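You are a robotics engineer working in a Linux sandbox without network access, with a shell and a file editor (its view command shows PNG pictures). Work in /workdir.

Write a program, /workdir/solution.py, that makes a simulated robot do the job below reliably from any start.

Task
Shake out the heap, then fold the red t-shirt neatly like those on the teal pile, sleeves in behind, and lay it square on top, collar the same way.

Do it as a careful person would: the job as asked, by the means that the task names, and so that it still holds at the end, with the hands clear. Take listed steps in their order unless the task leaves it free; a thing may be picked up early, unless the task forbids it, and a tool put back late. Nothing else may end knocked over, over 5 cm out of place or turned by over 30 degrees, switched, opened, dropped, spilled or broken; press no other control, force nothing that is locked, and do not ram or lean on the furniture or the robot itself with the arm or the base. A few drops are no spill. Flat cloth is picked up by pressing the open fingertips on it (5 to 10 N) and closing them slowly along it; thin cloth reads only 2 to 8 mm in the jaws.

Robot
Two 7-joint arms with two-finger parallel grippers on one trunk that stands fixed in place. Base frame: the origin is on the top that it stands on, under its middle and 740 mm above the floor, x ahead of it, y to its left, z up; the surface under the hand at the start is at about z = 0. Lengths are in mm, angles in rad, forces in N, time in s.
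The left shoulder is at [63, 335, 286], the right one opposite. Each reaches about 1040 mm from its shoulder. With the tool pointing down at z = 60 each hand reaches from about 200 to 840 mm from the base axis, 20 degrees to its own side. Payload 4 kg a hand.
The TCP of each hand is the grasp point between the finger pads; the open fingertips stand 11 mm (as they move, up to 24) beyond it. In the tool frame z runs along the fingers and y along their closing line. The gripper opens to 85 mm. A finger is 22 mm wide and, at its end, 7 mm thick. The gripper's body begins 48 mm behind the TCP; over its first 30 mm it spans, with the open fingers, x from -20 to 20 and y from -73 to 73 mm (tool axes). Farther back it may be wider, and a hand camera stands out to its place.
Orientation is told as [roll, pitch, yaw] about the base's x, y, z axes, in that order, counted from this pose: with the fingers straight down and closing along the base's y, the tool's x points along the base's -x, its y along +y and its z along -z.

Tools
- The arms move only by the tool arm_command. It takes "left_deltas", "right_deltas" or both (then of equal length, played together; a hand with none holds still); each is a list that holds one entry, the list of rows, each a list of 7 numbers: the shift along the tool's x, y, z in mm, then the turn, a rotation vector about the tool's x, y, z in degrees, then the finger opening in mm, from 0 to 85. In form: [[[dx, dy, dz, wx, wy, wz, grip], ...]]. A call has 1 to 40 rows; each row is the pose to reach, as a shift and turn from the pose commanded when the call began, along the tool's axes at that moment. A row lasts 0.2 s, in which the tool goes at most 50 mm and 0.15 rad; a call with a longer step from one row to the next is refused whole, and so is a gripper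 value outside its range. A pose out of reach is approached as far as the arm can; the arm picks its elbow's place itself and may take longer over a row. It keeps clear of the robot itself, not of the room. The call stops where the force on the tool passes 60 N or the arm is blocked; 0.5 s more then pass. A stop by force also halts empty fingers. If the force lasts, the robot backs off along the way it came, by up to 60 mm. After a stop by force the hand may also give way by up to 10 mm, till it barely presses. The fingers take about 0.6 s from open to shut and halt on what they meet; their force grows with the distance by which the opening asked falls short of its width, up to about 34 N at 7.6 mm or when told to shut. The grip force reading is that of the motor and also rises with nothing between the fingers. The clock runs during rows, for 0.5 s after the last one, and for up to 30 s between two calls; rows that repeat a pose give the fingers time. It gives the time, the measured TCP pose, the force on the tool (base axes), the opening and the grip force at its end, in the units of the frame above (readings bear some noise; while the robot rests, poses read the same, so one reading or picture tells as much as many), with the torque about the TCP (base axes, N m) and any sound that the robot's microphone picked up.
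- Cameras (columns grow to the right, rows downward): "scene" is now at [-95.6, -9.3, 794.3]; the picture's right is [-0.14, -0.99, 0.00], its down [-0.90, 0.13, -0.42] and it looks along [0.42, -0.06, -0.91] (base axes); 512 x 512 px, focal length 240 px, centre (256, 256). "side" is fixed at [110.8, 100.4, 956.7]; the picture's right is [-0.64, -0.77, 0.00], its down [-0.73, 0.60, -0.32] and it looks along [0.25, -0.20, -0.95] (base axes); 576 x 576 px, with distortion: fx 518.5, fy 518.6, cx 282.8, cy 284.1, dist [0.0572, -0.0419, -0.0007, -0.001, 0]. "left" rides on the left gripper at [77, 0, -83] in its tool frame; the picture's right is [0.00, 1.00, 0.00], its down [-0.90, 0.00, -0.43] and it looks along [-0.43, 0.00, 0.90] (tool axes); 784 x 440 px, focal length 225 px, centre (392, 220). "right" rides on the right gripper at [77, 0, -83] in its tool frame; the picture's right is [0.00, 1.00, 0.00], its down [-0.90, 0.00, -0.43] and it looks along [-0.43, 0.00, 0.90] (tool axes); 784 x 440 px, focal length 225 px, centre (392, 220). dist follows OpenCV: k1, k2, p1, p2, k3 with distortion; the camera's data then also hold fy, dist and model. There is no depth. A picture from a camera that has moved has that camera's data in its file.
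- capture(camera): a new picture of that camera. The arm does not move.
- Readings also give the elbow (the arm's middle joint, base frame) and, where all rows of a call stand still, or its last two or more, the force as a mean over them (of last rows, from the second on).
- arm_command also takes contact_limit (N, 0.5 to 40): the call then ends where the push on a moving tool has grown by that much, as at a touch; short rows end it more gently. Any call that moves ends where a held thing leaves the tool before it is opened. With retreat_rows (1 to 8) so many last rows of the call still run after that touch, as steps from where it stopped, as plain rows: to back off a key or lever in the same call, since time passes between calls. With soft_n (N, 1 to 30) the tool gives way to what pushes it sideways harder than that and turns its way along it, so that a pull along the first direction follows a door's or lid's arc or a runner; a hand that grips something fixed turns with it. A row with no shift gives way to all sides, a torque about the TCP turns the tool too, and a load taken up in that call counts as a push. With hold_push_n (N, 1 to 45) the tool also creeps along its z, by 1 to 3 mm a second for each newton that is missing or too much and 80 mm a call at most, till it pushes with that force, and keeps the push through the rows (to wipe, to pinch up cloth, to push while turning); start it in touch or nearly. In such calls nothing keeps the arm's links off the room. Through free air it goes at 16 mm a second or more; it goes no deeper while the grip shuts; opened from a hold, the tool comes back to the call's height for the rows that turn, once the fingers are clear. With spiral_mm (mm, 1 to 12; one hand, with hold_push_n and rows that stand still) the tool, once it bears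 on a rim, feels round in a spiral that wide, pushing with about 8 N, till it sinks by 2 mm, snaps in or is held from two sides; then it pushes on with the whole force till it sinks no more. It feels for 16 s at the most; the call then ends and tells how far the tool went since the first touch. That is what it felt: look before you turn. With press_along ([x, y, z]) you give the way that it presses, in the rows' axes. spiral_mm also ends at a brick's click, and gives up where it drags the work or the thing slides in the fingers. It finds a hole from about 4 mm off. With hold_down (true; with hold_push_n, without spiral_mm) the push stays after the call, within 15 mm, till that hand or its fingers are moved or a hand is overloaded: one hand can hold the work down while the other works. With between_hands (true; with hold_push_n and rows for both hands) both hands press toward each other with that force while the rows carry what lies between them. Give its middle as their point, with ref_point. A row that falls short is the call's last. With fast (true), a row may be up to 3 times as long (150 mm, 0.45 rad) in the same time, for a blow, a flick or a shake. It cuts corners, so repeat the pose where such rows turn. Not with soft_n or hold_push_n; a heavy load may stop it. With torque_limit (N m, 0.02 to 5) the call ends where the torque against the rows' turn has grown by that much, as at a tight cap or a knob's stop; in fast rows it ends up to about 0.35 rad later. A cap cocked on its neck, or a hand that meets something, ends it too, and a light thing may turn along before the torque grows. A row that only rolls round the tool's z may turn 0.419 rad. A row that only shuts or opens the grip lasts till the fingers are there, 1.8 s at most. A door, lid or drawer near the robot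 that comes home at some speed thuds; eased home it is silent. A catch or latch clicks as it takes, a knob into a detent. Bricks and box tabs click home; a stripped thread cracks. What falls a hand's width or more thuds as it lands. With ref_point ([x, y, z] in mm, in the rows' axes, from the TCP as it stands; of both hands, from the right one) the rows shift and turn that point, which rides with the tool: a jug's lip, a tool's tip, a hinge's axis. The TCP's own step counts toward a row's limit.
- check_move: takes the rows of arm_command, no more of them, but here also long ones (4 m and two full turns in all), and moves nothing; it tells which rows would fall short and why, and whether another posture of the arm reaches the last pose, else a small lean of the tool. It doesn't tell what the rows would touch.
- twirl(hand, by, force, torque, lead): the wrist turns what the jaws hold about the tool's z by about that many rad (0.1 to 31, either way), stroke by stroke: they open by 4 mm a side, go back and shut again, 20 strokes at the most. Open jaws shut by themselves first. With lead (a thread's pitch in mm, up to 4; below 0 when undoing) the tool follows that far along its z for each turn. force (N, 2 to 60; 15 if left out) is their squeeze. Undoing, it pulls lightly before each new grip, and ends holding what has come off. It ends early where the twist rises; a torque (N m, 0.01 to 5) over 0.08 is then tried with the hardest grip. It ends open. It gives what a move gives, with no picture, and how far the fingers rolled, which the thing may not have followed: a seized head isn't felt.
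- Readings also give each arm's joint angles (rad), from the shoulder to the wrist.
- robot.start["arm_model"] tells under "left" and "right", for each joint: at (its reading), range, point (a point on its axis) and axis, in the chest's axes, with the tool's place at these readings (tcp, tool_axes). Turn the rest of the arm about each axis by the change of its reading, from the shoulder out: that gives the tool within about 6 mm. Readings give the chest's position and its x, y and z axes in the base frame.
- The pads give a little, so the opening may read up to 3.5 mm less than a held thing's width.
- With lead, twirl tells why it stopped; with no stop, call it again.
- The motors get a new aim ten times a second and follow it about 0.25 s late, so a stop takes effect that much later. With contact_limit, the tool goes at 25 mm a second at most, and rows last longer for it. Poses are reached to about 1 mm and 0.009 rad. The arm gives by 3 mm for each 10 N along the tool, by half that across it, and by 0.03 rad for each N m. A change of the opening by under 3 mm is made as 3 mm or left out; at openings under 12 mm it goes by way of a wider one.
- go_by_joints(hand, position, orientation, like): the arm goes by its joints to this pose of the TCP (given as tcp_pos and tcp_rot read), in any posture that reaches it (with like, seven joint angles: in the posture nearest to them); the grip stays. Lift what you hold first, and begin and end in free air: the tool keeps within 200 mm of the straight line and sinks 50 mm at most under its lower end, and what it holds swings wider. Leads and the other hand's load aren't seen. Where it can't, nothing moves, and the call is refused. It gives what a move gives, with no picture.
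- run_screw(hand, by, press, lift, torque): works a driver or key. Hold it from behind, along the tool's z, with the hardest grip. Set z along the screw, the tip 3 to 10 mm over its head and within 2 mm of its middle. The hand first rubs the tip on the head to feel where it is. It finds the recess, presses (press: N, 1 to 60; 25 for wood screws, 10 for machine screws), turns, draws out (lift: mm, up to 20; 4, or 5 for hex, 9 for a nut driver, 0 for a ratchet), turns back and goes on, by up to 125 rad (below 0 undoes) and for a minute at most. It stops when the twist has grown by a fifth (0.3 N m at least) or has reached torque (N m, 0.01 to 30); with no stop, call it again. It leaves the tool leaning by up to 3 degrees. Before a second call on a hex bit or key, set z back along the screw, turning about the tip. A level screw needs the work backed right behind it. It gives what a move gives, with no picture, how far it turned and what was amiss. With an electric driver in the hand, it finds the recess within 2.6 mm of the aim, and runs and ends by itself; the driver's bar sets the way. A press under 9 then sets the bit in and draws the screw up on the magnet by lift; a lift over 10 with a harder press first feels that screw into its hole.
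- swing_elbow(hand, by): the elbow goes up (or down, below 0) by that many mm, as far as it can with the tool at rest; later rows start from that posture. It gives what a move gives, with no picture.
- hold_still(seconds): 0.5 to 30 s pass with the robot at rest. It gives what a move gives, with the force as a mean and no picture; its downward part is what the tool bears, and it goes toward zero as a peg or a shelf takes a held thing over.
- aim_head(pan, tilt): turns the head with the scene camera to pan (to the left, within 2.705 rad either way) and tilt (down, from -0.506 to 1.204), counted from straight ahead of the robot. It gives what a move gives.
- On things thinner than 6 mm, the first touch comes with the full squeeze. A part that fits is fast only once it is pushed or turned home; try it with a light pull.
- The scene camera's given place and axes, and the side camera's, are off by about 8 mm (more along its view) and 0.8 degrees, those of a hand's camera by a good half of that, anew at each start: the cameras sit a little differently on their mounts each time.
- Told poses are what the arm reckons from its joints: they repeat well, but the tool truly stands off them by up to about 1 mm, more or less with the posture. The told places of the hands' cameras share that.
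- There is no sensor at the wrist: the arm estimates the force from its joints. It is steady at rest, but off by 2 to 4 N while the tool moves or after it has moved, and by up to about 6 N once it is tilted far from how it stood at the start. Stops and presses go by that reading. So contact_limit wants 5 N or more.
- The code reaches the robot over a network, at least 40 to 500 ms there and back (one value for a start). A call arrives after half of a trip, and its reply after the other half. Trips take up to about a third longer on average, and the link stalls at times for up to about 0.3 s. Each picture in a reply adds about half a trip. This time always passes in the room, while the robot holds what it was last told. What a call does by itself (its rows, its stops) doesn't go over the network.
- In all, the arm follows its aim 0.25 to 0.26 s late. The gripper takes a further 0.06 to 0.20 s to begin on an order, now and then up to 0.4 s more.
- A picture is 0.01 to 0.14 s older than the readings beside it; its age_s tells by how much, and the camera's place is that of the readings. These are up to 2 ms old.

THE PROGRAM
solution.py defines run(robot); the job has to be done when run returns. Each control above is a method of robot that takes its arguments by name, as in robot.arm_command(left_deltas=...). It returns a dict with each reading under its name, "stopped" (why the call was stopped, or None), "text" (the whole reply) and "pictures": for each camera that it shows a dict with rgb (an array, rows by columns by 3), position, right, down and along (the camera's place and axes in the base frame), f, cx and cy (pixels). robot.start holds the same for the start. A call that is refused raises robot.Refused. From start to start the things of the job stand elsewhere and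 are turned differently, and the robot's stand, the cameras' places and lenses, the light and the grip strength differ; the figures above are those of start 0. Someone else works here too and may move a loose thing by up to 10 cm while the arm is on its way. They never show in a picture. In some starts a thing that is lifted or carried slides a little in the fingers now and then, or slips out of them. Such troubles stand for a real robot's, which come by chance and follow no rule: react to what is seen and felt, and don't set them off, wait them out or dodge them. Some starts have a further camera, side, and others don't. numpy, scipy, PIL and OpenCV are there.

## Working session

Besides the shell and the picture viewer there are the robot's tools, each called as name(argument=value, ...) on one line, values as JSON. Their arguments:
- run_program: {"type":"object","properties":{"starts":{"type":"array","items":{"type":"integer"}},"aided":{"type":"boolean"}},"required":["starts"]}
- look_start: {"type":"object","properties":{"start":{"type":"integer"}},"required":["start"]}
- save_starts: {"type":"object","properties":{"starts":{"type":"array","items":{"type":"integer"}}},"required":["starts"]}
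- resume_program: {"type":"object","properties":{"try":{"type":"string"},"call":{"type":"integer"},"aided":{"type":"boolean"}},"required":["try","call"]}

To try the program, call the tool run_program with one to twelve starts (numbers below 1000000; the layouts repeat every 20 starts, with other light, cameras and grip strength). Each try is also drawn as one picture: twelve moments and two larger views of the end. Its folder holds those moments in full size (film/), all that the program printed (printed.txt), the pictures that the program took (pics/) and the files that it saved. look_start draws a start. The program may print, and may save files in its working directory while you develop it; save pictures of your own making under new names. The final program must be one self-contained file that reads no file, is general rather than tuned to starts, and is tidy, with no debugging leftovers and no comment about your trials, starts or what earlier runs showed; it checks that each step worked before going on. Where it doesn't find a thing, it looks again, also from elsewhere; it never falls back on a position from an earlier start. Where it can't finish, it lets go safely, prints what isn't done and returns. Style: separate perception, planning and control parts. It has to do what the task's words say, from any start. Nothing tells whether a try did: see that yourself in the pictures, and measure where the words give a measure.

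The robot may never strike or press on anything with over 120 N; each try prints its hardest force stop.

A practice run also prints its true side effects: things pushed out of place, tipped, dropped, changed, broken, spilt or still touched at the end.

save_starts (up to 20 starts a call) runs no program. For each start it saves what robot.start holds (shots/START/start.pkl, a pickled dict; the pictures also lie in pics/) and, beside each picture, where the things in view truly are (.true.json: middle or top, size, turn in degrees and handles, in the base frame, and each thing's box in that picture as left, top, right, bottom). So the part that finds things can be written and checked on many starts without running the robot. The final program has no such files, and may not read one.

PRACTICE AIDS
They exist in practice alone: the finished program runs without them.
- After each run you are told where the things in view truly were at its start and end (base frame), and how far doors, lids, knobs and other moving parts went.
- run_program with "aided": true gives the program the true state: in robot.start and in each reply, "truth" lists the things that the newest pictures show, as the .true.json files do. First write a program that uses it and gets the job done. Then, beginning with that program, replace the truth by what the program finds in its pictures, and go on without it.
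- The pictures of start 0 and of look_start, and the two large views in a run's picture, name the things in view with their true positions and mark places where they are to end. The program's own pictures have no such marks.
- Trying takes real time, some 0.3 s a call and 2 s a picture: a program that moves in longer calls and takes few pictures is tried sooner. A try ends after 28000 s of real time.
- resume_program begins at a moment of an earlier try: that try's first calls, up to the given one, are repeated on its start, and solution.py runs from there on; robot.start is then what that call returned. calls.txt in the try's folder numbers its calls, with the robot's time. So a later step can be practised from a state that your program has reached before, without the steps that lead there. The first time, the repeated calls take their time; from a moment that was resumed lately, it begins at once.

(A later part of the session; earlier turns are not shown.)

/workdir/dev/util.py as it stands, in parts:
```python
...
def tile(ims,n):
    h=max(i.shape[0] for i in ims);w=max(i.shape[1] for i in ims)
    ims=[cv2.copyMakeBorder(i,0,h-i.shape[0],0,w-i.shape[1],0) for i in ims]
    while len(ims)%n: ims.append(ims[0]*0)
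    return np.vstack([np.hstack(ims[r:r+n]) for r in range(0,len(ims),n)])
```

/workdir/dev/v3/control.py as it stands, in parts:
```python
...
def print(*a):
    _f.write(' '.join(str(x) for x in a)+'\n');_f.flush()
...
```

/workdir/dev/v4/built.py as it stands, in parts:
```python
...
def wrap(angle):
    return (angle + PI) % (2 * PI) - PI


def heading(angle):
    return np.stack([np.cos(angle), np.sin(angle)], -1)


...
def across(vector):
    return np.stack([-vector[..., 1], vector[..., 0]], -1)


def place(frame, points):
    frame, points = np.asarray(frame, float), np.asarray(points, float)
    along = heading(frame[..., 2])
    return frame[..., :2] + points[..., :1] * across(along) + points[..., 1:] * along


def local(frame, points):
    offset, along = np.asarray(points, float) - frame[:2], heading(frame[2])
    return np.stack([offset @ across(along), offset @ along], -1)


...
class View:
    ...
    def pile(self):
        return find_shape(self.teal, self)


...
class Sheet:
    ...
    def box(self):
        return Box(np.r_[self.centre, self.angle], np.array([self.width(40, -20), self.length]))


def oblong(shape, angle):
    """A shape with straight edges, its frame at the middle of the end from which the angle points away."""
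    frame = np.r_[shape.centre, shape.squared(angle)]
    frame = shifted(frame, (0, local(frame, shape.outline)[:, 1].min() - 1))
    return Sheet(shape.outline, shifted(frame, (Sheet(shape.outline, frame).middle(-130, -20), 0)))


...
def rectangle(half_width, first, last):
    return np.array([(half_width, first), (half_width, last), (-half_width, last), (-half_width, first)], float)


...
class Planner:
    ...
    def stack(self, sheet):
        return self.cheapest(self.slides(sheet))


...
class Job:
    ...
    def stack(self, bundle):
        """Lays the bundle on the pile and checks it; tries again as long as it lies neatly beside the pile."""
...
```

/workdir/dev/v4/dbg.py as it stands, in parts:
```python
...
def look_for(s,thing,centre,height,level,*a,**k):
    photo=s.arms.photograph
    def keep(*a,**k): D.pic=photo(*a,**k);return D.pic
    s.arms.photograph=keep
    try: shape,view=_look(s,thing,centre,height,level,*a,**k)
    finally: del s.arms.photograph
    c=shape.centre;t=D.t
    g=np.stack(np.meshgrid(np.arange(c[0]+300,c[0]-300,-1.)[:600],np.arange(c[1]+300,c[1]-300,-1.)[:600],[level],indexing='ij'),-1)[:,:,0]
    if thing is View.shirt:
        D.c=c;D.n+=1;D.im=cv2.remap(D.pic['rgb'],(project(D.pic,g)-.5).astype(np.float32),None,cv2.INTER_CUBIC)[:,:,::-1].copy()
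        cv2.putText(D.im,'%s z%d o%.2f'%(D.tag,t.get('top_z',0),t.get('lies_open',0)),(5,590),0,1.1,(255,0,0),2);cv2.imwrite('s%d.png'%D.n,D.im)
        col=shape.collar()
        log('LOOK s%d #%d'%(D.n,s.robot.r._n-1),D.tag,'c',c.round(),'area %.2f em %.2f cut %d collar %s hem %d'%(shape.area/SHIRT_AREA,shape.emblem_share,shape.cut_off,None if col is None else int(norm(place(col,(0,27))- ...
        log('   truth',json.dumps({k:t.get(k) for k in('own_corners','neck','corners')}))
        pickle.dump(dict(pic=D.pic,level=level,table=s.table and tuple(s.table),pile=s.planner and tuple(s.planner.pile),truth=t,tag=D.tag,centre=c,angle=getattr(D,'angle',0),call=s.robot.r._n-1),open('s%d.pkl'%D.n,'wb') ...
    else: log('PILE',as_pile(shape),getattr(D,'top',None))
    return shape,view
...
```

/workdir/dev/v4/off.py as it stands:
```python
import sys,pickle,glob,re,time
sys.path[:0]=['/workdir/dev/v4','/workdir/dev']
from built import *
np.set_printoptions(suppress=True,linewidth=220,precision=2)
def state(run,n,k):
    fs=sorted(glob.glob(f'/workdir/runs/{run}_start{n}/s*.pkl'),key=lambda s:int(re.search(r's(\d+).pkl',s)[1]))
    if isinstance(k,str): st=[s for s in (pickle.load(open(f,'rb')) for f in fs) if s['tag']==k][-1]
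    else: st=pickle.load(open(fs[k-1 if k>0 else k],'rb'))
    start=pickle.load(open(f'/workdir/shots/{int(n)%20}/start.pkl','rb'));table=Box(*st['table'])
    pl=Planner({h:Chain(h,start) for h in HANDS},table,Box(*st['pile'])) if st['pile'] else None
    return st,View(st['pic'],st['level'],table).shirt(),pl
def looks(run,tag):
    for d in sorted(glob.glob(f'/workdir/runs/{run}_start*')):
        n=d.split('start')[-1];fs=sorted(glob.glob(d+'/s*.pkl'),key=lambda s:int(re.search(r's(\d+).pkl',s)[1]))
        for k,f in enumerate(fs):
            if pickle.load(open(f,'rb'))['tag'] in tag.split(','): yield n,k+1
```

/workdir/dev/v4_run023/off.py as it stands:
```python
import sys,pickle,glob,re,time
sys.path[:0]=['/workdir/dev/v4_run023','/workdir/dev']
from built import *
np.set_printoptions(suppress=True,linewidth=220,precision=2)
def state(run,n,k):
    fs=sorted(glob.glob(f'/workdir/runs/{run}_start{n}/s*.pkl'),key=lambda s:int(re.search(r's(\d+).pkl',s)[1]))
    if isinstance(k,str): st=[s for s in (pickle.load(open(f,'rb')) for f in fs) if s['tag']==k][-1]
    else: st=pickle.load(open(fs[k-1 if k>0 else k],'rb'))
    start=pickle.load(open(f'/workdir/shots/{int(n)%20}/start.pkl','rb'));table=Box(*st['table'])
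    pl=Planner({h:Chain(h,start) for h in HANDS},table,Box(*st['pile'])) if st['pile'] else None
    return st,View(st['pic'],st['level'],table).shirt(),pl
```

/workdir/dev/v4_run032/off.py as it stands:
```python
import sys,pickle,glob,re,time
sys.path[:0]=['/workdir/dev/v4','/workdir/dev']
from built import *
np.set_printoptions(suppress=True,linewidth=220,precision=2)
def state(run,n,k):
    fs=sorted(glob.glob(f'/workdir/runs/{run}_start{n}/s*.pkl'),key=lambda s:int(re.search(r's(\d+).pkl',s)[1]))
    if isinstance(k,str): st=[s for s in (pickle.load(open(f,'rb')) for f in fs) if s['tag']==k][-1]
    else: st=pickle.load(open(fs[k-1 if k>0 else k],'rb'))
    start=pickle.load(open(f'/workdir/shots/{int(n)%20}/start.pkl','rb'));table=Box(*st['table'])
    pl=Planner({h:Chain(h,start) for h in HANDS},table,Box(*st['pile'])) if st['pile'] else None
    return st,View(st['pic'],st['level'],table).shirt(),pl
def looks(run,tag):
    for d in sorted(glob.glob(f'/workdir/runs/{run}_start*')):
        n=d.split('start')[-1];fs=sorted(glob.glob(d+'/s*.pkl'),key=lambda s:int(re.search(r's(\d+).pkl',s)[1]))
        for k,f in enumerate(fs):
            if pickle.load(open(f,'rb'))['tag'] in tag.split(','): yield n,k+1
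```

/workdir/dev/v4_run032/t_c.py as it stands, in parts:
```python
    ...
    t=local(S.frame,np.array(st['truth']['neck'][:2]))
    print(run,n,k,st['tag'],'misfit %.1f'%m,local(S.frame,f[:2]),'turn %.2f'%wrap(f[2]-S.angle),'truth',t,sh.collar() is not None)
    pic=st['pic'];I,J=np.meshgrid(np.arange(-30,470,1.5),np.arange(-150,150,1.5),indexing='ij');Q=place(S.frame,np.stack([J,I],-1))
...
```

View /workdir/tmp/o.jpg

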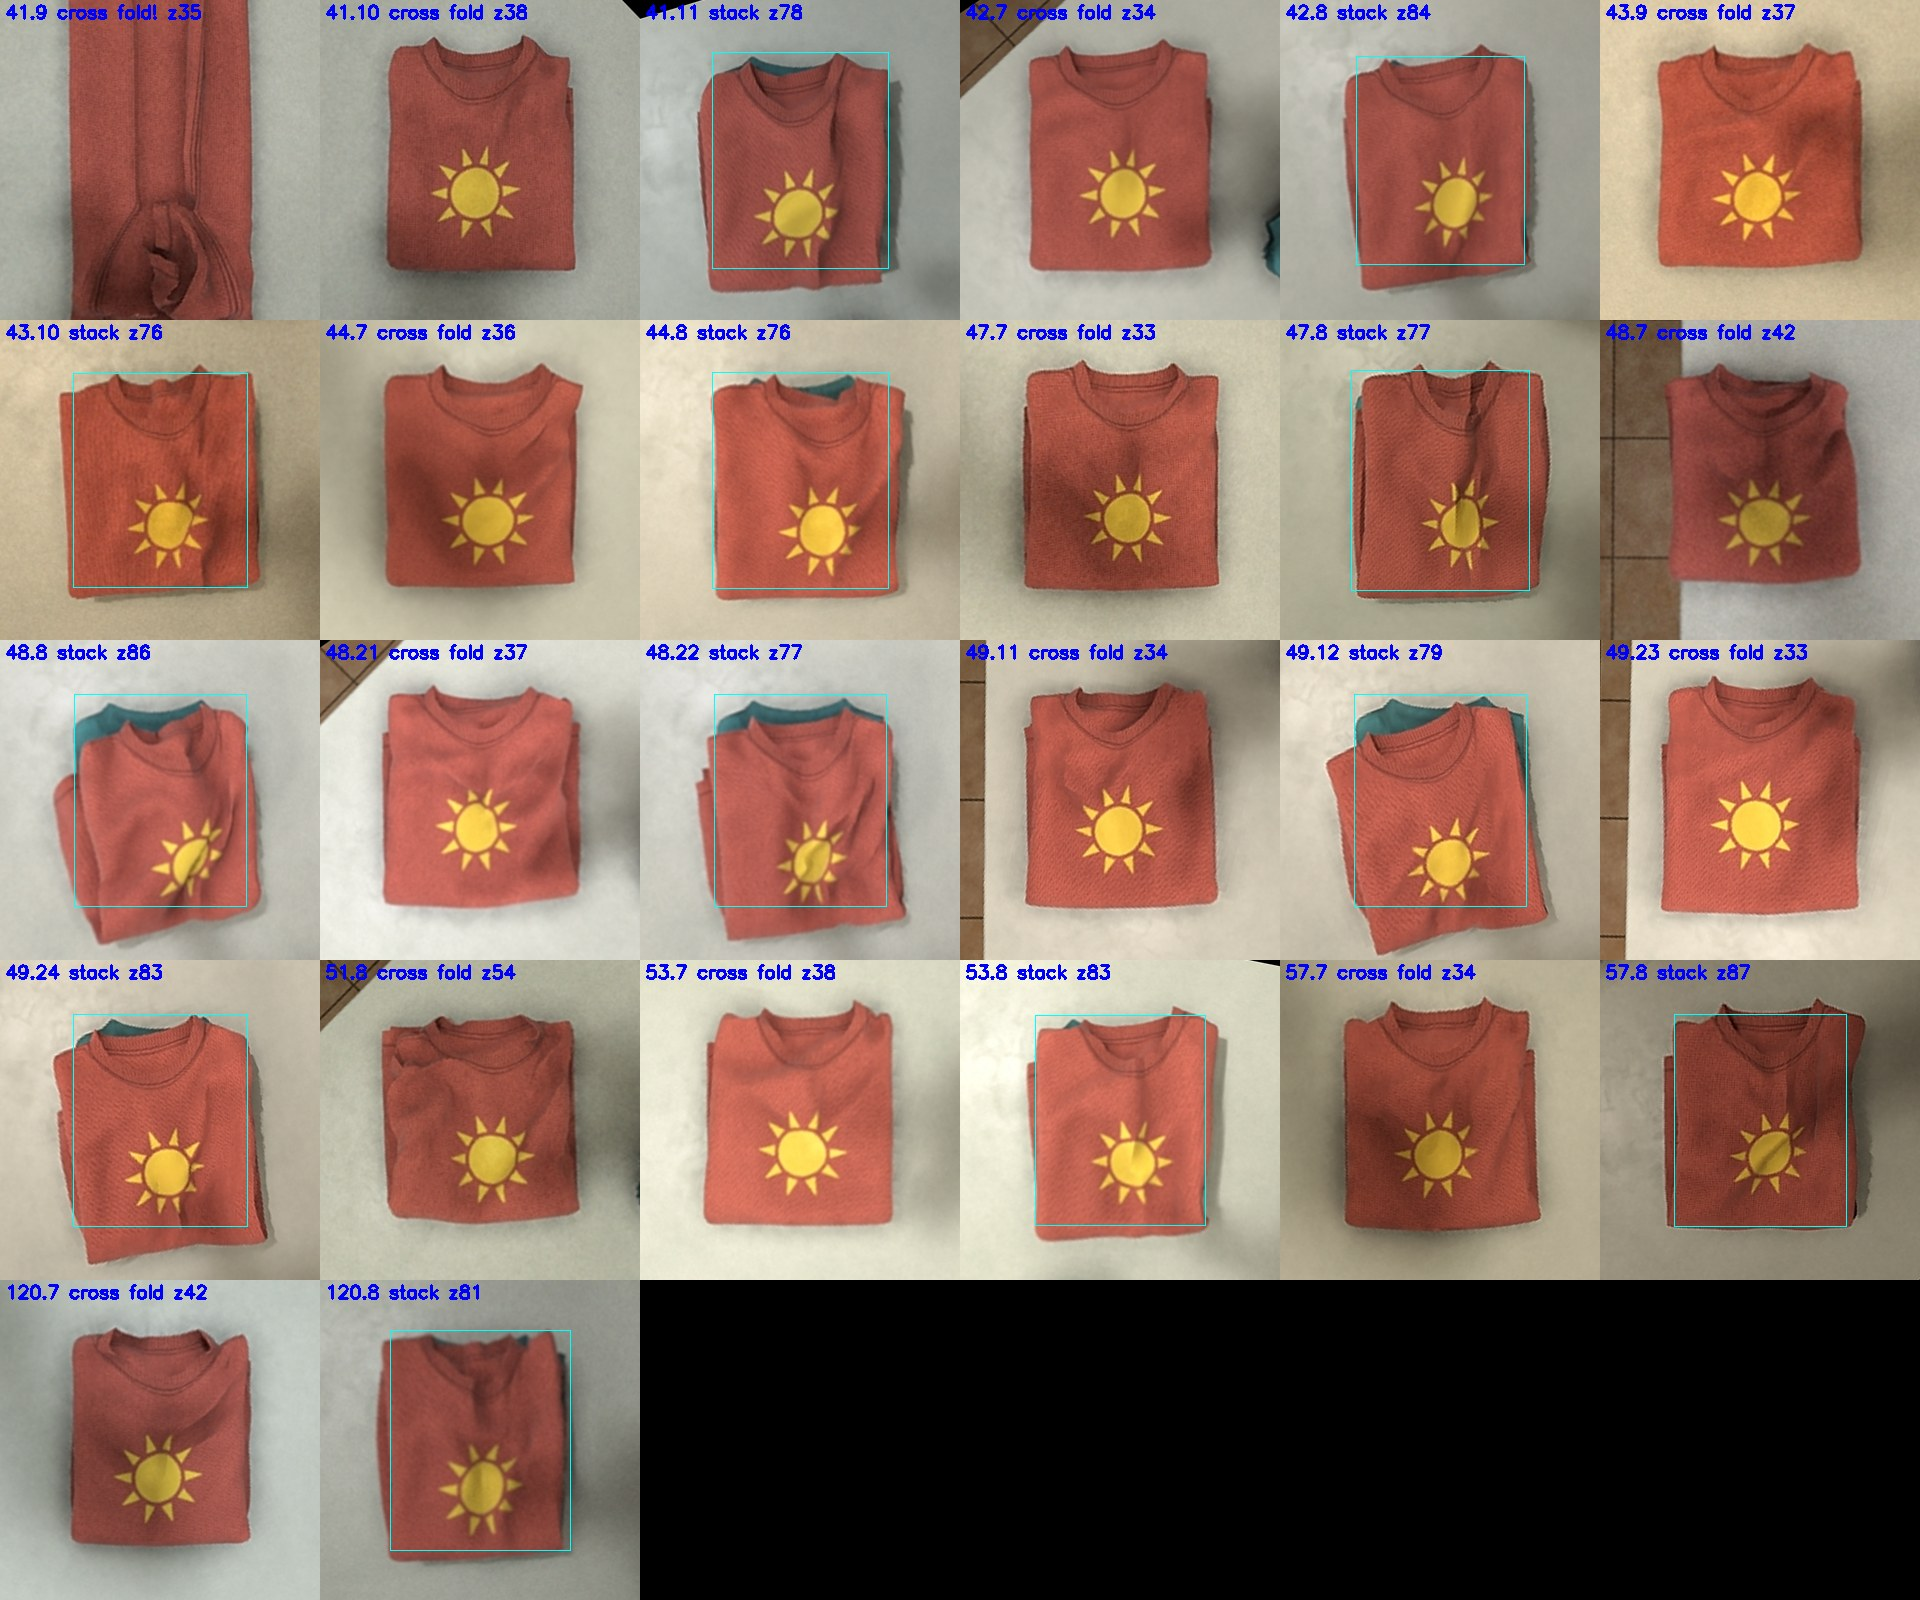

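```bash
cd /workdir/dev/v4 && cat > t_s.py <<'EOF'
from off import *
from util import tile
ims=[]
for run in ['032','040']:
 for n,k in looks(run,'stack'):
    s0,h0,_=state(run,n,k-1);s1,h1,pl=state(run,n,k);B=oblong(h0,s0['angle']);S=oblong(h1,pl.pile.frame[2])
    L=[l for l in open(f'/workdir/runs/{run}_start{n}/log.txt')];piles=[l for l in L if l.startswith('PILE')]
    p=pl.stack(B);g=p.gesture;tr=g.tracks;side=np.sign(local(B.frame,tr[0,0,:2])[0])
    mid=local(pl.pile.frame,tr[:,:,:2].mean(0));yaw=wrap(tr[0,:,3]-pl.pile.frame[2])
    t=s1['truth'];tp=eval(re.search(r"\{.*\}",piles[-1])[0])
    print(run,n,k,'side',side,'start',mid[0].round(),'turn %.2f'%yaw[0],'gate',mid[5].round(),'| off',local(pl.pile.frame,S.box().frame[:2]).round(),'rot %.2f'%wrap(S.angle-pl.pile.frame[2]),'| pile truth',local(pl.pile.frame,np.array(tp['centre'][:2])).round(),'%.2f'%wrap(np.radians(tp['yaw']-90)-pl.pile.frame[2]),'red',local(pl.pile.frame,np.array(t['centre'][:2])).round(),'L %.0f'%B.length,'hem',local(B.frame,np.array(s0['truth']['own_corners'])[:2,:2])[:,1].round(),'cost %.0f %.0f'%(g.cost,p.motion.cost))
    if run=='040':
        im=np.full((380,380,3),255,np.uint8);px=lambda P:np.round(np.stack([280+local(pl.pile.frame,P)[...,0]/2.2,130+local(pl.pile.frame,P)[...,1]/2.2],-1)).astype(np.int32)
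        cv2.polylines(im,[px(h0.outline),px(h1.outline)],True,(0,0,255));cv2.polylines(im,[px(place(pl.pile.frame,rectangle(90,-110,110)))],True,(128,128,0))
        cv2.polylines(im,[px(place(pl.table.frame,rectangle(pl.table.size[0]/2,-pl.table.size[1]/2,pl.table.size[1]/2)))],True,(0,0,0))
        for a,b in zip(px(tr[0,:,:2]),px(tr[1,:,:2])): cv2.line(im,a.tolist(),b.tolist(),(255,0,0))
        cv2.circle(im,px(np.zeros(2)).tolist(),10,(0,0,0),-1)
        cv2.putText(im,'%s.%d'%(n,k),(5,18),0,.6,(255,0,0),2);ims.append(im)
cv2.imwrite('/workdir/tmp/o.jpg',tile(ims,4),[cv2.IMWRITE_JPEG_QUALITY,88])
EOF
rm -f /workdir/tmp/o.jpg;python3 t_s.py
```

```text
032 21 20 side 1.0 start [-415.  -13.] turn -0.45 gate [-121.   22.] | off [3. 3.] rot 0.05 | pile truth [-2. -2.] -0.01 red [ 6. 13.] L 221 hem [34. 39.] cost 1 23
032 25 17 side 1.0 start [-384.  106.] turn 0.56 gate [-127.   24.] | off [-11.   3.] rot 0.10 | pile truth [-1.  3.] 0.00 red [-12.  19.] L 223 hem [39. 91.] cost 2 13
032 26 9 side 1.0 start [-354.   14.] turn 0.09 gate [-118.   22.] | off [ -8. -10.] rot -0.03 | pile truth [1. 9.] -0.02 red [-8.  7.] L 221 hem [20. 49.] cost 0 16
032 28 12 side 1.0 start [-210. -310.] turn -1.90 gate [-117.   18.] | off [2. 3.] rot 0.04 | pile truth [-1. -3.] -0.01 red [-2.  8.] L 214 hem [ 5. 22.] cost 31 38
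032 28 22 side 1.0 start [ -68. -215.] turn -1.11 gate [-123.   18.] | off [-6. 12.] rot 0.10 | pile truth [-5. -3.] 0.00 red [-11.  18.] L 211 hem [36. 46.] cost 36 24
032 31 9 side 1.0 start [ -77. -222.] turn -1.24 gate [-119.   18.] | off [-3.  4.] rot 0.08 | pile truth [ 1. -0.] -0.01 red [ 2. 15.] L 217 hem [24. 33.] cost 36 18
032 31 22 side 1.0 start [ -73. -202.] turn -0.98 gate [-125.   18.] | off [-5. -2.] rot -0.03 | pile truth [ 2. -1.] -0.01 red [-9.  4.] L 217 hem [32. 33.] cost 31 14
032 33 10 side 1.0 start [-281. -118.] turn -0.10 gate [-122.   26.] | off [-5.  5.] rot 0.01 | pile truth [-3.  1.] -0.00 red [-9. 17.] L 225 hem [38. 42.] cost 6 14
032 34 16 side 1.0 start [-300.   99.] turn 0.21 gate [-121.   21.] | off [-3. -4.] rot 0.00 | pile truth [-5. -0.] -0.00 red [-5.  5.] L 220 hem [28. 38.] cost 2 9
032 35 8 side 1.0 start [-338.  -66.] turn -0.11 gate [-123.   20.] | off [-5.  6.] rot 0.02 | pile truth [ 2. -2.] -0.02 red [-3. 11.] L 219 hem [23. 38.] cost 2 9
032 36 10 side 1.0 start [-303. -125.] turn -0.28 gate [-125.   18.] | off [-17.  11.] rot 0.22 | pile truth [-0.  0.] -0.00 red [-15.  31.] L 215 hem [25. 22.] cost 6 6
040 120 8 side 1.0 start [-416. -106.] turn 0.03 gate [-128.   18.] | off [-9.  6.] rot 0.03 | pile truth [ 4. -7.] -0.00 red [-2.  4.] L 211 hem [22. 32.] cost 4 15
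040 41 11 side 1.0 start [-406.  -47.] turn 0.62 gate [-125.   29.] | off [-7. 11.] rot 0.02 | pile truth [ 4. -9.] -0.00 red [ 1. 14.] L 228 hem [42. 49.] cost 4 42
040 42 8 side 1.0 start [ -53. -199.] turn -1.02 gate [-127.   25.] | off [-3.  4.] rot 0.08 | pile truth [ 2. -2.] -0.01 red [ 1. 19.] L 224 hem [44. 64.] cost 36 13
040 43 10 side 1.0 start [-309.  -37.] turn -0.63 gate [-117.   18.] | off [0. 0.] rot 0.05 | pile truth [-4. -1.] -0.01 red [-4. 10.] L 217 hem [25. 32.] cost 2 23
040 44 8 side 1.0 start [-413.  -51.] turn 0.08 gate [-124.   19.] | off [6. 7.] rot 0.01 | pile truth [-9. -5.] 0.01 red [-5.  9.] L 218 hem [36. 42.] cost 1 14
040 47 8 side 1.0 start [-254. -170.] turn -0.48 gate [-120.   25.] | off [ 8. -0.] rot 0.00 | pile truth [1. 1.] 0.00 red [11. 11.] L 224 hem [50. 57.] cost 13 7
040 48 8 side 1.0 start [-175. -349.] turn -1.86 gate [-128.   18.] | off [-3. 22.] rot 0.18 | pile truth [-10.  -3.] 0.03 red [-8. 33.] L 215 hem [10. 30.] cost 40 32
040 48 22 side 1.0 start [ -49. -220.] turn -1.14 gate [-121.   18.] | off [-2. 23.] rot 0.11 | pile truth [-10.  -6.] 0.00 red [-8. 29.] L 214 hem [47. 44.] cost 39 25
040 49 12 side 1.0 start [-189. -239.] turn -1.72 gate [-124.   20.] | off [-6. 22.] rot 0.20 | pile truth [ 2. -5.] 0.02 red [-2. 42.] L 219 hem [37. 41.] cost 29 40
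040 49 24 side 1.0 start [-170. -236.] turn -1.74 gate [-119.   32.] | off [-3. 15.] rot 0.12 | pile truth [ 1. -5.] 0.00 red [ 3. 32.] L 231 hem [64. 58.] cost 31 45
040 53 8 side 1.0 start [-270.  -72.] turn -0.64 gate [-126.   18.] | off [1. 2.] rot 0.02 | pile truth [-2.  0.] 0.00 red [ 1. 15.] L 216 hem [40. 53.] cost 5 16
040 57 8 side 1.0 start [-363.  160.] turn 0.75 gate [-122.   25.] | off [-0. -5.] rot 0.01 | pile truth [2. 1.] -0.01 red [ 1. 10.] L 224 hem [47. 67.] cost 6 15
```

View /workdir/tmp/o.jpg

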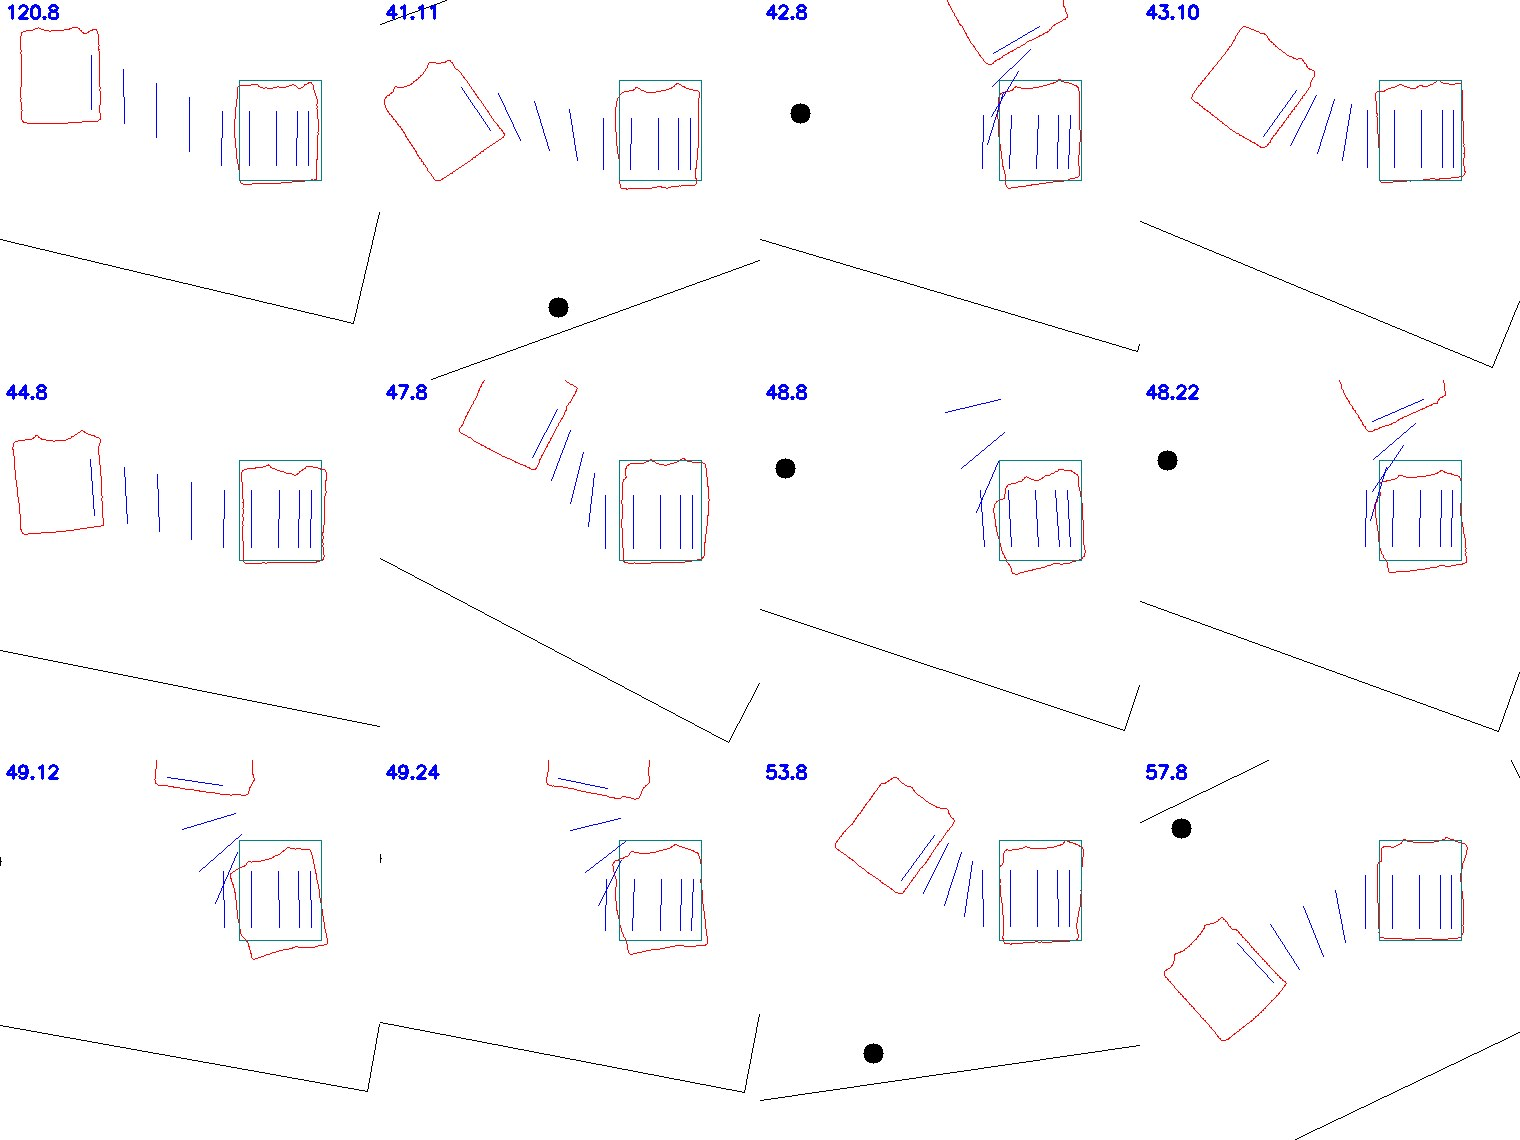

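```bash
cd /workdir/dev/v4 && for n in 49 48 42; do grep -A14 '^GESTURE stack' /workdir/runs/040_start$n/log.txt | grep -vE 'go_|capture|truth' | cut -c1-160 | grep -vE '^(LOOK|CHECK|--)'; done; cat > t_s2.py <<'EOF'
from off import *
for run,n,k in [('040',49,12),('040',49,24),('040',48,8),('040',48,22),('040',42,8),('032',28,12),('032',31,9),('032',31,22),('040',41,11),('040',44,8)]:
    s0,h0,_=state(run,n,k-1);s1,h1,pl=state(run,n,k);B=oblong(h0,s0['angle']);p=pl.stack(B)
    print(run,n,k)
    for h,P in p.motion.paths.items():
        a=B.angle+P[:,3]-P[1,3];i=p.motion.marks
        print('  ',h,'fwd',(P[i,4:]*across(heading(a[i]))).sum(1),'along',(P[i,4:]*heading(a[i])).sum(1))
EOF
python3 t_s2.py
```

```text
GESTURE stack #156 rl cost 69 motion 40 grips [[512.0, -153.0], [421.0, -69.0]] to [ 484. -415.] -125
  #159 arm/pinch cpu 0.0 real 6 clk 529.9  l [412, -69, 38] F[-1, -1, -3] w55.8 r [509, -156, 39] F[1, -1, 3] w56.8
  #160 arm/pinch cpu 0.0 real 14 clk 531.1  l [415, -69, 31] F[1, 0, -1] w55.8 r [508, -156, 37] F[1, -2, 3] w56.8
  #161 arm/pinch cpu 0.0 real 93 clk 537.3  l [419, -69, 30] F[0, 1, 7] w6.5 r [509, -155, 33] F[0, -1, 7] w4.4
  #162 arm/pinch cpu 0.0 real 25 clk 538.8  l [419, -69, 32] F[0, -1, 0] w6.1 r [509, -155, 38] F[0, -1, 2] w4.4
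  #163 arm/perform cpu 0.0 real 112 clk 547.6  l [337, -393, 128] F[-1, 2, -2] w5.4 r [420, -307, 130] F[2, 1, 0] w4.1
  #164 arm/perform cpu 0.0 real 57 clk 551.8  l [485, -504, 74] F[-3, 5, 4] w5.4 r [568, -419, 80] F[0, 1, 1] w4.1
  #165 arm/perform cpu 0.0 real 39 clk 554.7  l [486, -506, 79] F[-2, 1, 2] w52.4 r [568, -418, 80] F[1, 2, 1] w52.0
  #166 arm/perform cpu 0.0 real 22 clk 556.7  l [489, -504, 165] F[-2, -1, -2] w51.7 r [572, -421, 179] F[2, 2, 1] w52.0
  #170 arm/photograph cpu 0.0 real 3 clk 568.2  l [470, 470, 234] F[1, 0, -2] w51.7 r [427, -403, 344] F[2, -1, 0] w84.7
GESTURE stack #335 rl cost 76 motion 45 grips [[516.0, -164.0], [438.0, -85.0]] to [ 486. -415.] -124
  #338 arm/pinch cpu 0.0 real 5 clk 1087.3  l [428, -85, 38] F[0, 0, -1] w56.1 r [514, -168, 39] F[1, 1, 1] w56.1
  #339 arm/pinch cpu 0.0 real 9 clk 1088.6  l [432, -85, 31] F[-1, -1, -2] w56.1 r [514, -166, 34] F[2, 1, 1] w56.1
  #340 arm/pinch cpu 0.0 real 26 clk 1091.2  l [435, -85, 30] F[0, -2, 7] w7.5 r [516, -165, 30] F[2, -1, 7] w6.1
  #341 arm/pinch cpu 0.0 real 19 clk 1092.8  l [435, -85, 32] F[-2, -3, 0] w7.1 r [515, -165, 32] F[2, -1, 1] w6.1
  #342 arm/perform cpu 0.0 real 92 clk 1101.8  l [343, -384, 122] F[0, 0, -1] w6.5 r [430, -320, 124] F[4, 0, 0] w6.1
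  #343 arm/perform cpu 0.0 real 60 clk 1106.5  l [486, -509, 74] F[-1, 5, 3] w6.5 r [566, -435, 78] F[0, 0, 1] w6.1
  #344 arm/perform cpu 0.0 real 40 clk 1109.7  l [486, -511, 78] F[-1, 1, 0] w52.4 r [566, -434, 78] F[3, 1, 2] w52.0
  #345 arm/perform cpu 0.0 real 18 clk 1111.7  l [489, -510, 166] F[-1, 1, -4] w52.0 r [569, -436, 179] F[3, 0, 0] w52.0
  #349 arm/photograph cpu 0.0 real 2 clk 1122.8  l [470, 470, 234] F[1, -1, -2] w52.0 r [427, -404, 343] F[4, 2, 1] w84.7
GESTURE stack #95 lr cost 71 motion 32 grips [[506.0, 26.0], [411.0, 104.0]] to [ 465. -326.] -116
  #98 arm/pinch cpu 0.0 real 8 clk 277.2  l [505, 20, 38] F[2, -1, 2] w56.3 r [402, 105, 38] F[-1, 0, 1] w56.0
  #99 arm/pinch cpu 0.0 real 18 clk 278.3  l [505, 21, 37] F[1, -1, 0] w56.3 r [403, 105, 32] F[-1, 1, 1] w56.0
  #100 arm/pinch cpu 0.0 real 150 clk 284.2  l [507, 23, 31] F[1, -1, 7] w6.7 r [406, 106, 33] F[-1, 0, 7] w6.7
  #101 arm/pinch cpu 0.0 real 32 clk 285.5  l [506, 24, 33] F[2, -1, 2] w6.7 r [405, 105, 35] F[1, 0, 2] w6.7
  #102 arm/perform cpu 0.0 real 204 clk 294.2  l [392, -211, 125] F[0, 0, 1] w6.4 r [324, -323, 127] F[0, 1, 0] w6.1
  #103 arm/perform cpu 0.0 real 97 clk 298.3  l [534, -304, 78] F[-1, 0, -1] w4.3 r [489, -429, 80] F[-2, 1, 4] w6.1
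  #104 arm/perform cpu 0.0 real 33 clk 299.9  l [534, -303, 77] F[2, 0, 0] w52.5 r [489, -429, 79] F[0, 0, 2] w52.5
  #105 arm/perform cpu 0.0 real 22 clk 301.6  l [538, -305, 178] F[1, 0, -1] w52.5 r [492, -431, 180] F[0, -1, 1] w52.5
  #108 arm/photograph cpu 0.0 real 3 clk 313.9  l [470, 470, 234] F[1, 0, 1] w52.5 r [406, -327, 344] F[0, 1, 1] w85.3
GESTURE stack #304 rl cost 65 motion 25 grips [[570.0, -108.0], [447.0, -107.0]] to [ 464. -328.] -114
  #308 arm/pinch cpu 0.0 real 4 clk 900.1  l [448, -112, 39] F[2, 0, 2] w56.0 r [575, -113, 39] F[0, -1, 2] w56.3
  #309 arm/pinch cpu 0.0 real 7 clk 901.2  l [448, -111, 36] F[2, 1, 1] w56.0 r [575, -113, 36] F[0, -1, 3] w56.3
  #310 arm/pinch cpu 0.0 real 79 clk 907.1  l [448, -111, 30] F[2, -2, 6] w6.4 r [574, -112, 34] F[0, -1, 7] w4.3
  #311 arm/pinch cpu 0.0 real 22 clk 908.9  l [448, -110, 33] F[1, 1, 4] w4.9 r [573, -111, 37] F[0, -1, 3] w4.3
  #312 arm/perform cpu 0.0 real 99 clk 917.6  l [481, -412, 78] F[-2, 3, 2] w4.3 r [548, -313, 80] F[-1, -1, 2] w4.3
  #313 arm/perform cpu 0.0 real 15 clk 918.6  l [486, -414, 77] F[-2, 5, 5] w4.3 r [555, -316, 78] F[-3, -1, 3] w4.3
  #314 arm/perform cpu 0.0 real 37 clk 921.8  l [486, -414, 79] F[0, -1, 3] w52.5 r [555, -316, 78] F[-2, -1, 3] w52.5
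  #315 arm/perform cpu 0.0 real 16 clk 923.5  l [491, -414, 167] F[-1, 0, 1] w51.9 r [558, -317, 178] F[-1, 0, 2] w52.5
GESTURE stack #96 rl cost 49 motion 13 grips [[553.0, -84.0], [436.0, -86.0]] to [ 446. -285.] -119
  #100 arm/pinch cpu 0.0 real 10 clk 318.8  l [432, -91, 39] F[1, 0, 1] w56.2 r [553, -88, 39] F[0, 1, 0] w56.2
  #101 arm/pinch cpu 0.0 real 17 clk 320.0  l [434, -90, 34] F[0, -1, 1] w56.2 r [553, -88, 34] F[-1, 0, 0] w56.2
  #102 arm/pinch cpu 0.0 real 56 clk 322.4  l [435, -88, 31] F[-1, 0, 8] w7.8 r [554, -85, 31] F[-2, 1, 7] w7.0
  #103 arm/pinch cpu 0.0 real 36 clk 323.8  l [434, -89, 34] F[0, -1, 2] w7.0 r [553, -86, 34] F[-1, 1, 1] w7.0
  #104 arm/perform cpu 0.0 real 182 clk 332.0  l [454, -379, 78] F[0, 0, 1] w6.3 r [524, -288, 78] F[-2, 0, 1] w6.7
  #105 arm/perform cpu 0.0 real 34 clk 334.0  l [454, -379, 78] F[0, -2, 1] w53.3 r [524, -288, 78] F[0, -1, 0] w52.5
  #106 arm/perform cpu 0.0 real 19 clk 335.8  l [457, -380, 174] F[1, 0, -1] w52.5 r [528, -291, 180] F[0, -1, -2] w52.5
  #109 arm/photograph cpu 0.0 real 2 clk 347.6  l [470, 470, 234] F[0, -1, 0] w52.5 r [388, -292, 344] F[1, -1, 0] w85.1
040 49 12
   right fwd [-0.22 -0.22 -0.1  -0.19 -0.14 -0.19 -0.21 -0.23 -0.24 -0.24 -0.24] along [-0.   -0.   -0.    0.11  0.09  0.2   0.19  0.18  0.18  0.18  0.17]
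   left fwd [-0.3  -0.4  -0.04 -0.01  0.2   0.27  0.41  0.59  0.77  0.78  0.78] along [-0.31 -0.22 -0.08 -0.03  0.04  0.26  0.32  0.41  0.49  0.47  0.47]
040 49 24
   right fwd [-0.22 -0.22 -0.1  -0.1  -0.15 -0.15 -0.22 -0.24 -0.24 -0.21 -0.21] along [-0.   -0.   -0.    0.1   0.09  0.28  0.19  0.18  0.17  0.26  0.26]
   left fwd [-0.3  -0.55 -0.12  0.09  0.2   0.27  0.46  0.64  0.82  0.77  0.77] along [-0.31 -0.22 -0.14 -0.07  0.04  0.26  0.25  0.33  0.41  0.49  0.48]
040 48 8
   left fwd [-0.21  0.02 -0.01 -0.01 -0.12 -0.14 -0.12 -0.02  0.2   0.25  0.25] along [0.1  0.27 0.27 0.35 0.35 0.4  0.4  0.45 0.39 0.3  0.3 ]
   right fwd [-0.24 -0.33 -0.13 -0.13 -0.06 -0.01 -0.01 -0.   -0.03 -0.03 -0.03] along [-0.35 -0.19 -0.14 -0.09 -0.09 -0.04 -0.03 -0.03 -0.12 -0.12 -0.12]
040 48 22
   right fwd [-0.23 -0.27 -0.29 -0.24 -0.26 -0.26 -0.29 -0.31 -0.32 -0.33 -0.33] along [0.22 0.13 0.12 0.17 0.26 0.27 0.25 0.24 0.23 0.22 0.22]
   left fwd [-0.22 -0.14 -0.    0.1   0.08  0.11  0.23  0.37  0.38  0.55  0.55] along [ 0.   -0.07 -0.03  0.01  0.08  0.21  0.3   0.38  0.36  0.47  0.47]
040 42 8
   right fwd [-0.22 -0.27 -0.29 -0.33 -0.27 -0.36 -0.24 -0.18 -0.18 -0.18 -0.18] along [-0.    0.13  0.13  0.17  0.15  0.18  0.14  0.06  0.06  0.06  0.06]
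   left fwd [-0.2  -0.14 -0.   -0.    0.08  0.13  0.2   0.32  0.33  0.46  0.46] along [-0.14 -0.06 -0.03  0.01  0.08  0.2   0.11  0.18  0.17  0.24  0.24]
032 28 12
   left fwd [-0.21 -0.11 -0.08 -0.02 -0.12 -0.14 -0.03  0.12  0.2   0.25  0.39] along [0.2  0.19 0.36 0.36 0.35 0.4  0.46 0.53 0.39 0.3  0.36]
   right fwd [-0.25 -0.25 -0.14 -0.14 -0.06 -0.01 -0.01 -0.   -0.03 -0.03 -0.03] along [-0.2  -0.2  -0.13 -0.09 -0.09 -0.04 -0.03 -0.03 -0.12 -0.12 -0.12]
032 31 9
   right fwd [-0.23 -0.23 -0.16 -0.2  -0.35 -0.5  -0.49 -0.32 -0.26 -0.26 -0.26] along [ 0.14  0.14  0.13  0.2   0.13 -0.03 -0.08  0.06  0.12  0.12  0.12]
   left fwd [-0.22 -0.22 -0.01 -0.   -0.    0.06  0.15  0.28  0.42  0.42  0.42] along [-0.   -0.   -0.05 -0.01  0.03  0.12  0.17  0.24  0.3   0.3   0.29]
032 31 22
   right fwd [-0.23 -0.23 -0.17 -0.22 -0.26 -0.38 -0.45 -0.32 -0.26 -0.26 -0.26] along [0.22 0.22 0.21 0.19 0.15 0.06 0.09 0.06 0.12 0.12 0.12]
   left fwd [-0.22 -0.14 -0.   -0.    0.09  0.14  0.15  0.28  0.29  0.42  0.42] along [ 0.   -0.06 -0.03  0.    0.07  0.18  0.17  0.24  0.23  0.3   0.3 ]
040 41 11
   right fwd [-0.23 -0.23 -0.05 -0.02 -0.08 -0.07 -0.06 -0.17 -0.25 -0.3  -0.3 ] along [0.22 0.22 0.31 0.31 0.36 0.36 0.49 0.49 0.47 0.45 0.45]
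   left fwd [-0.24 -0.24 -0.07 -0.07 -0.08  0.05  0.12  0.21  0.26  0.26  0.39] along [-0.22 -0.22 -0.14 -0.14 -0.14 -0.13 -0.04 -0.08  0.02  0.02 -0.05]
040 44 8
   right fwd [-0.22 -0.15 -0.02 -0.02  0.07  0.16  0.3   0.44  0.49  0.67  0.68] along [0.14 0.07 0.06 0.06 0.11 0.15 0.2  0.25 0.15 0.22 0.22]
   left fwd [-0.22 -0.22 -0.1  -0.1  -0.1  -0.1  -0.1  -0.1  -0.1  -0.1  -0.1 ] along [0. 0. 0. 0. 0. 0. 0. 0. 0. 0. 0.]
```

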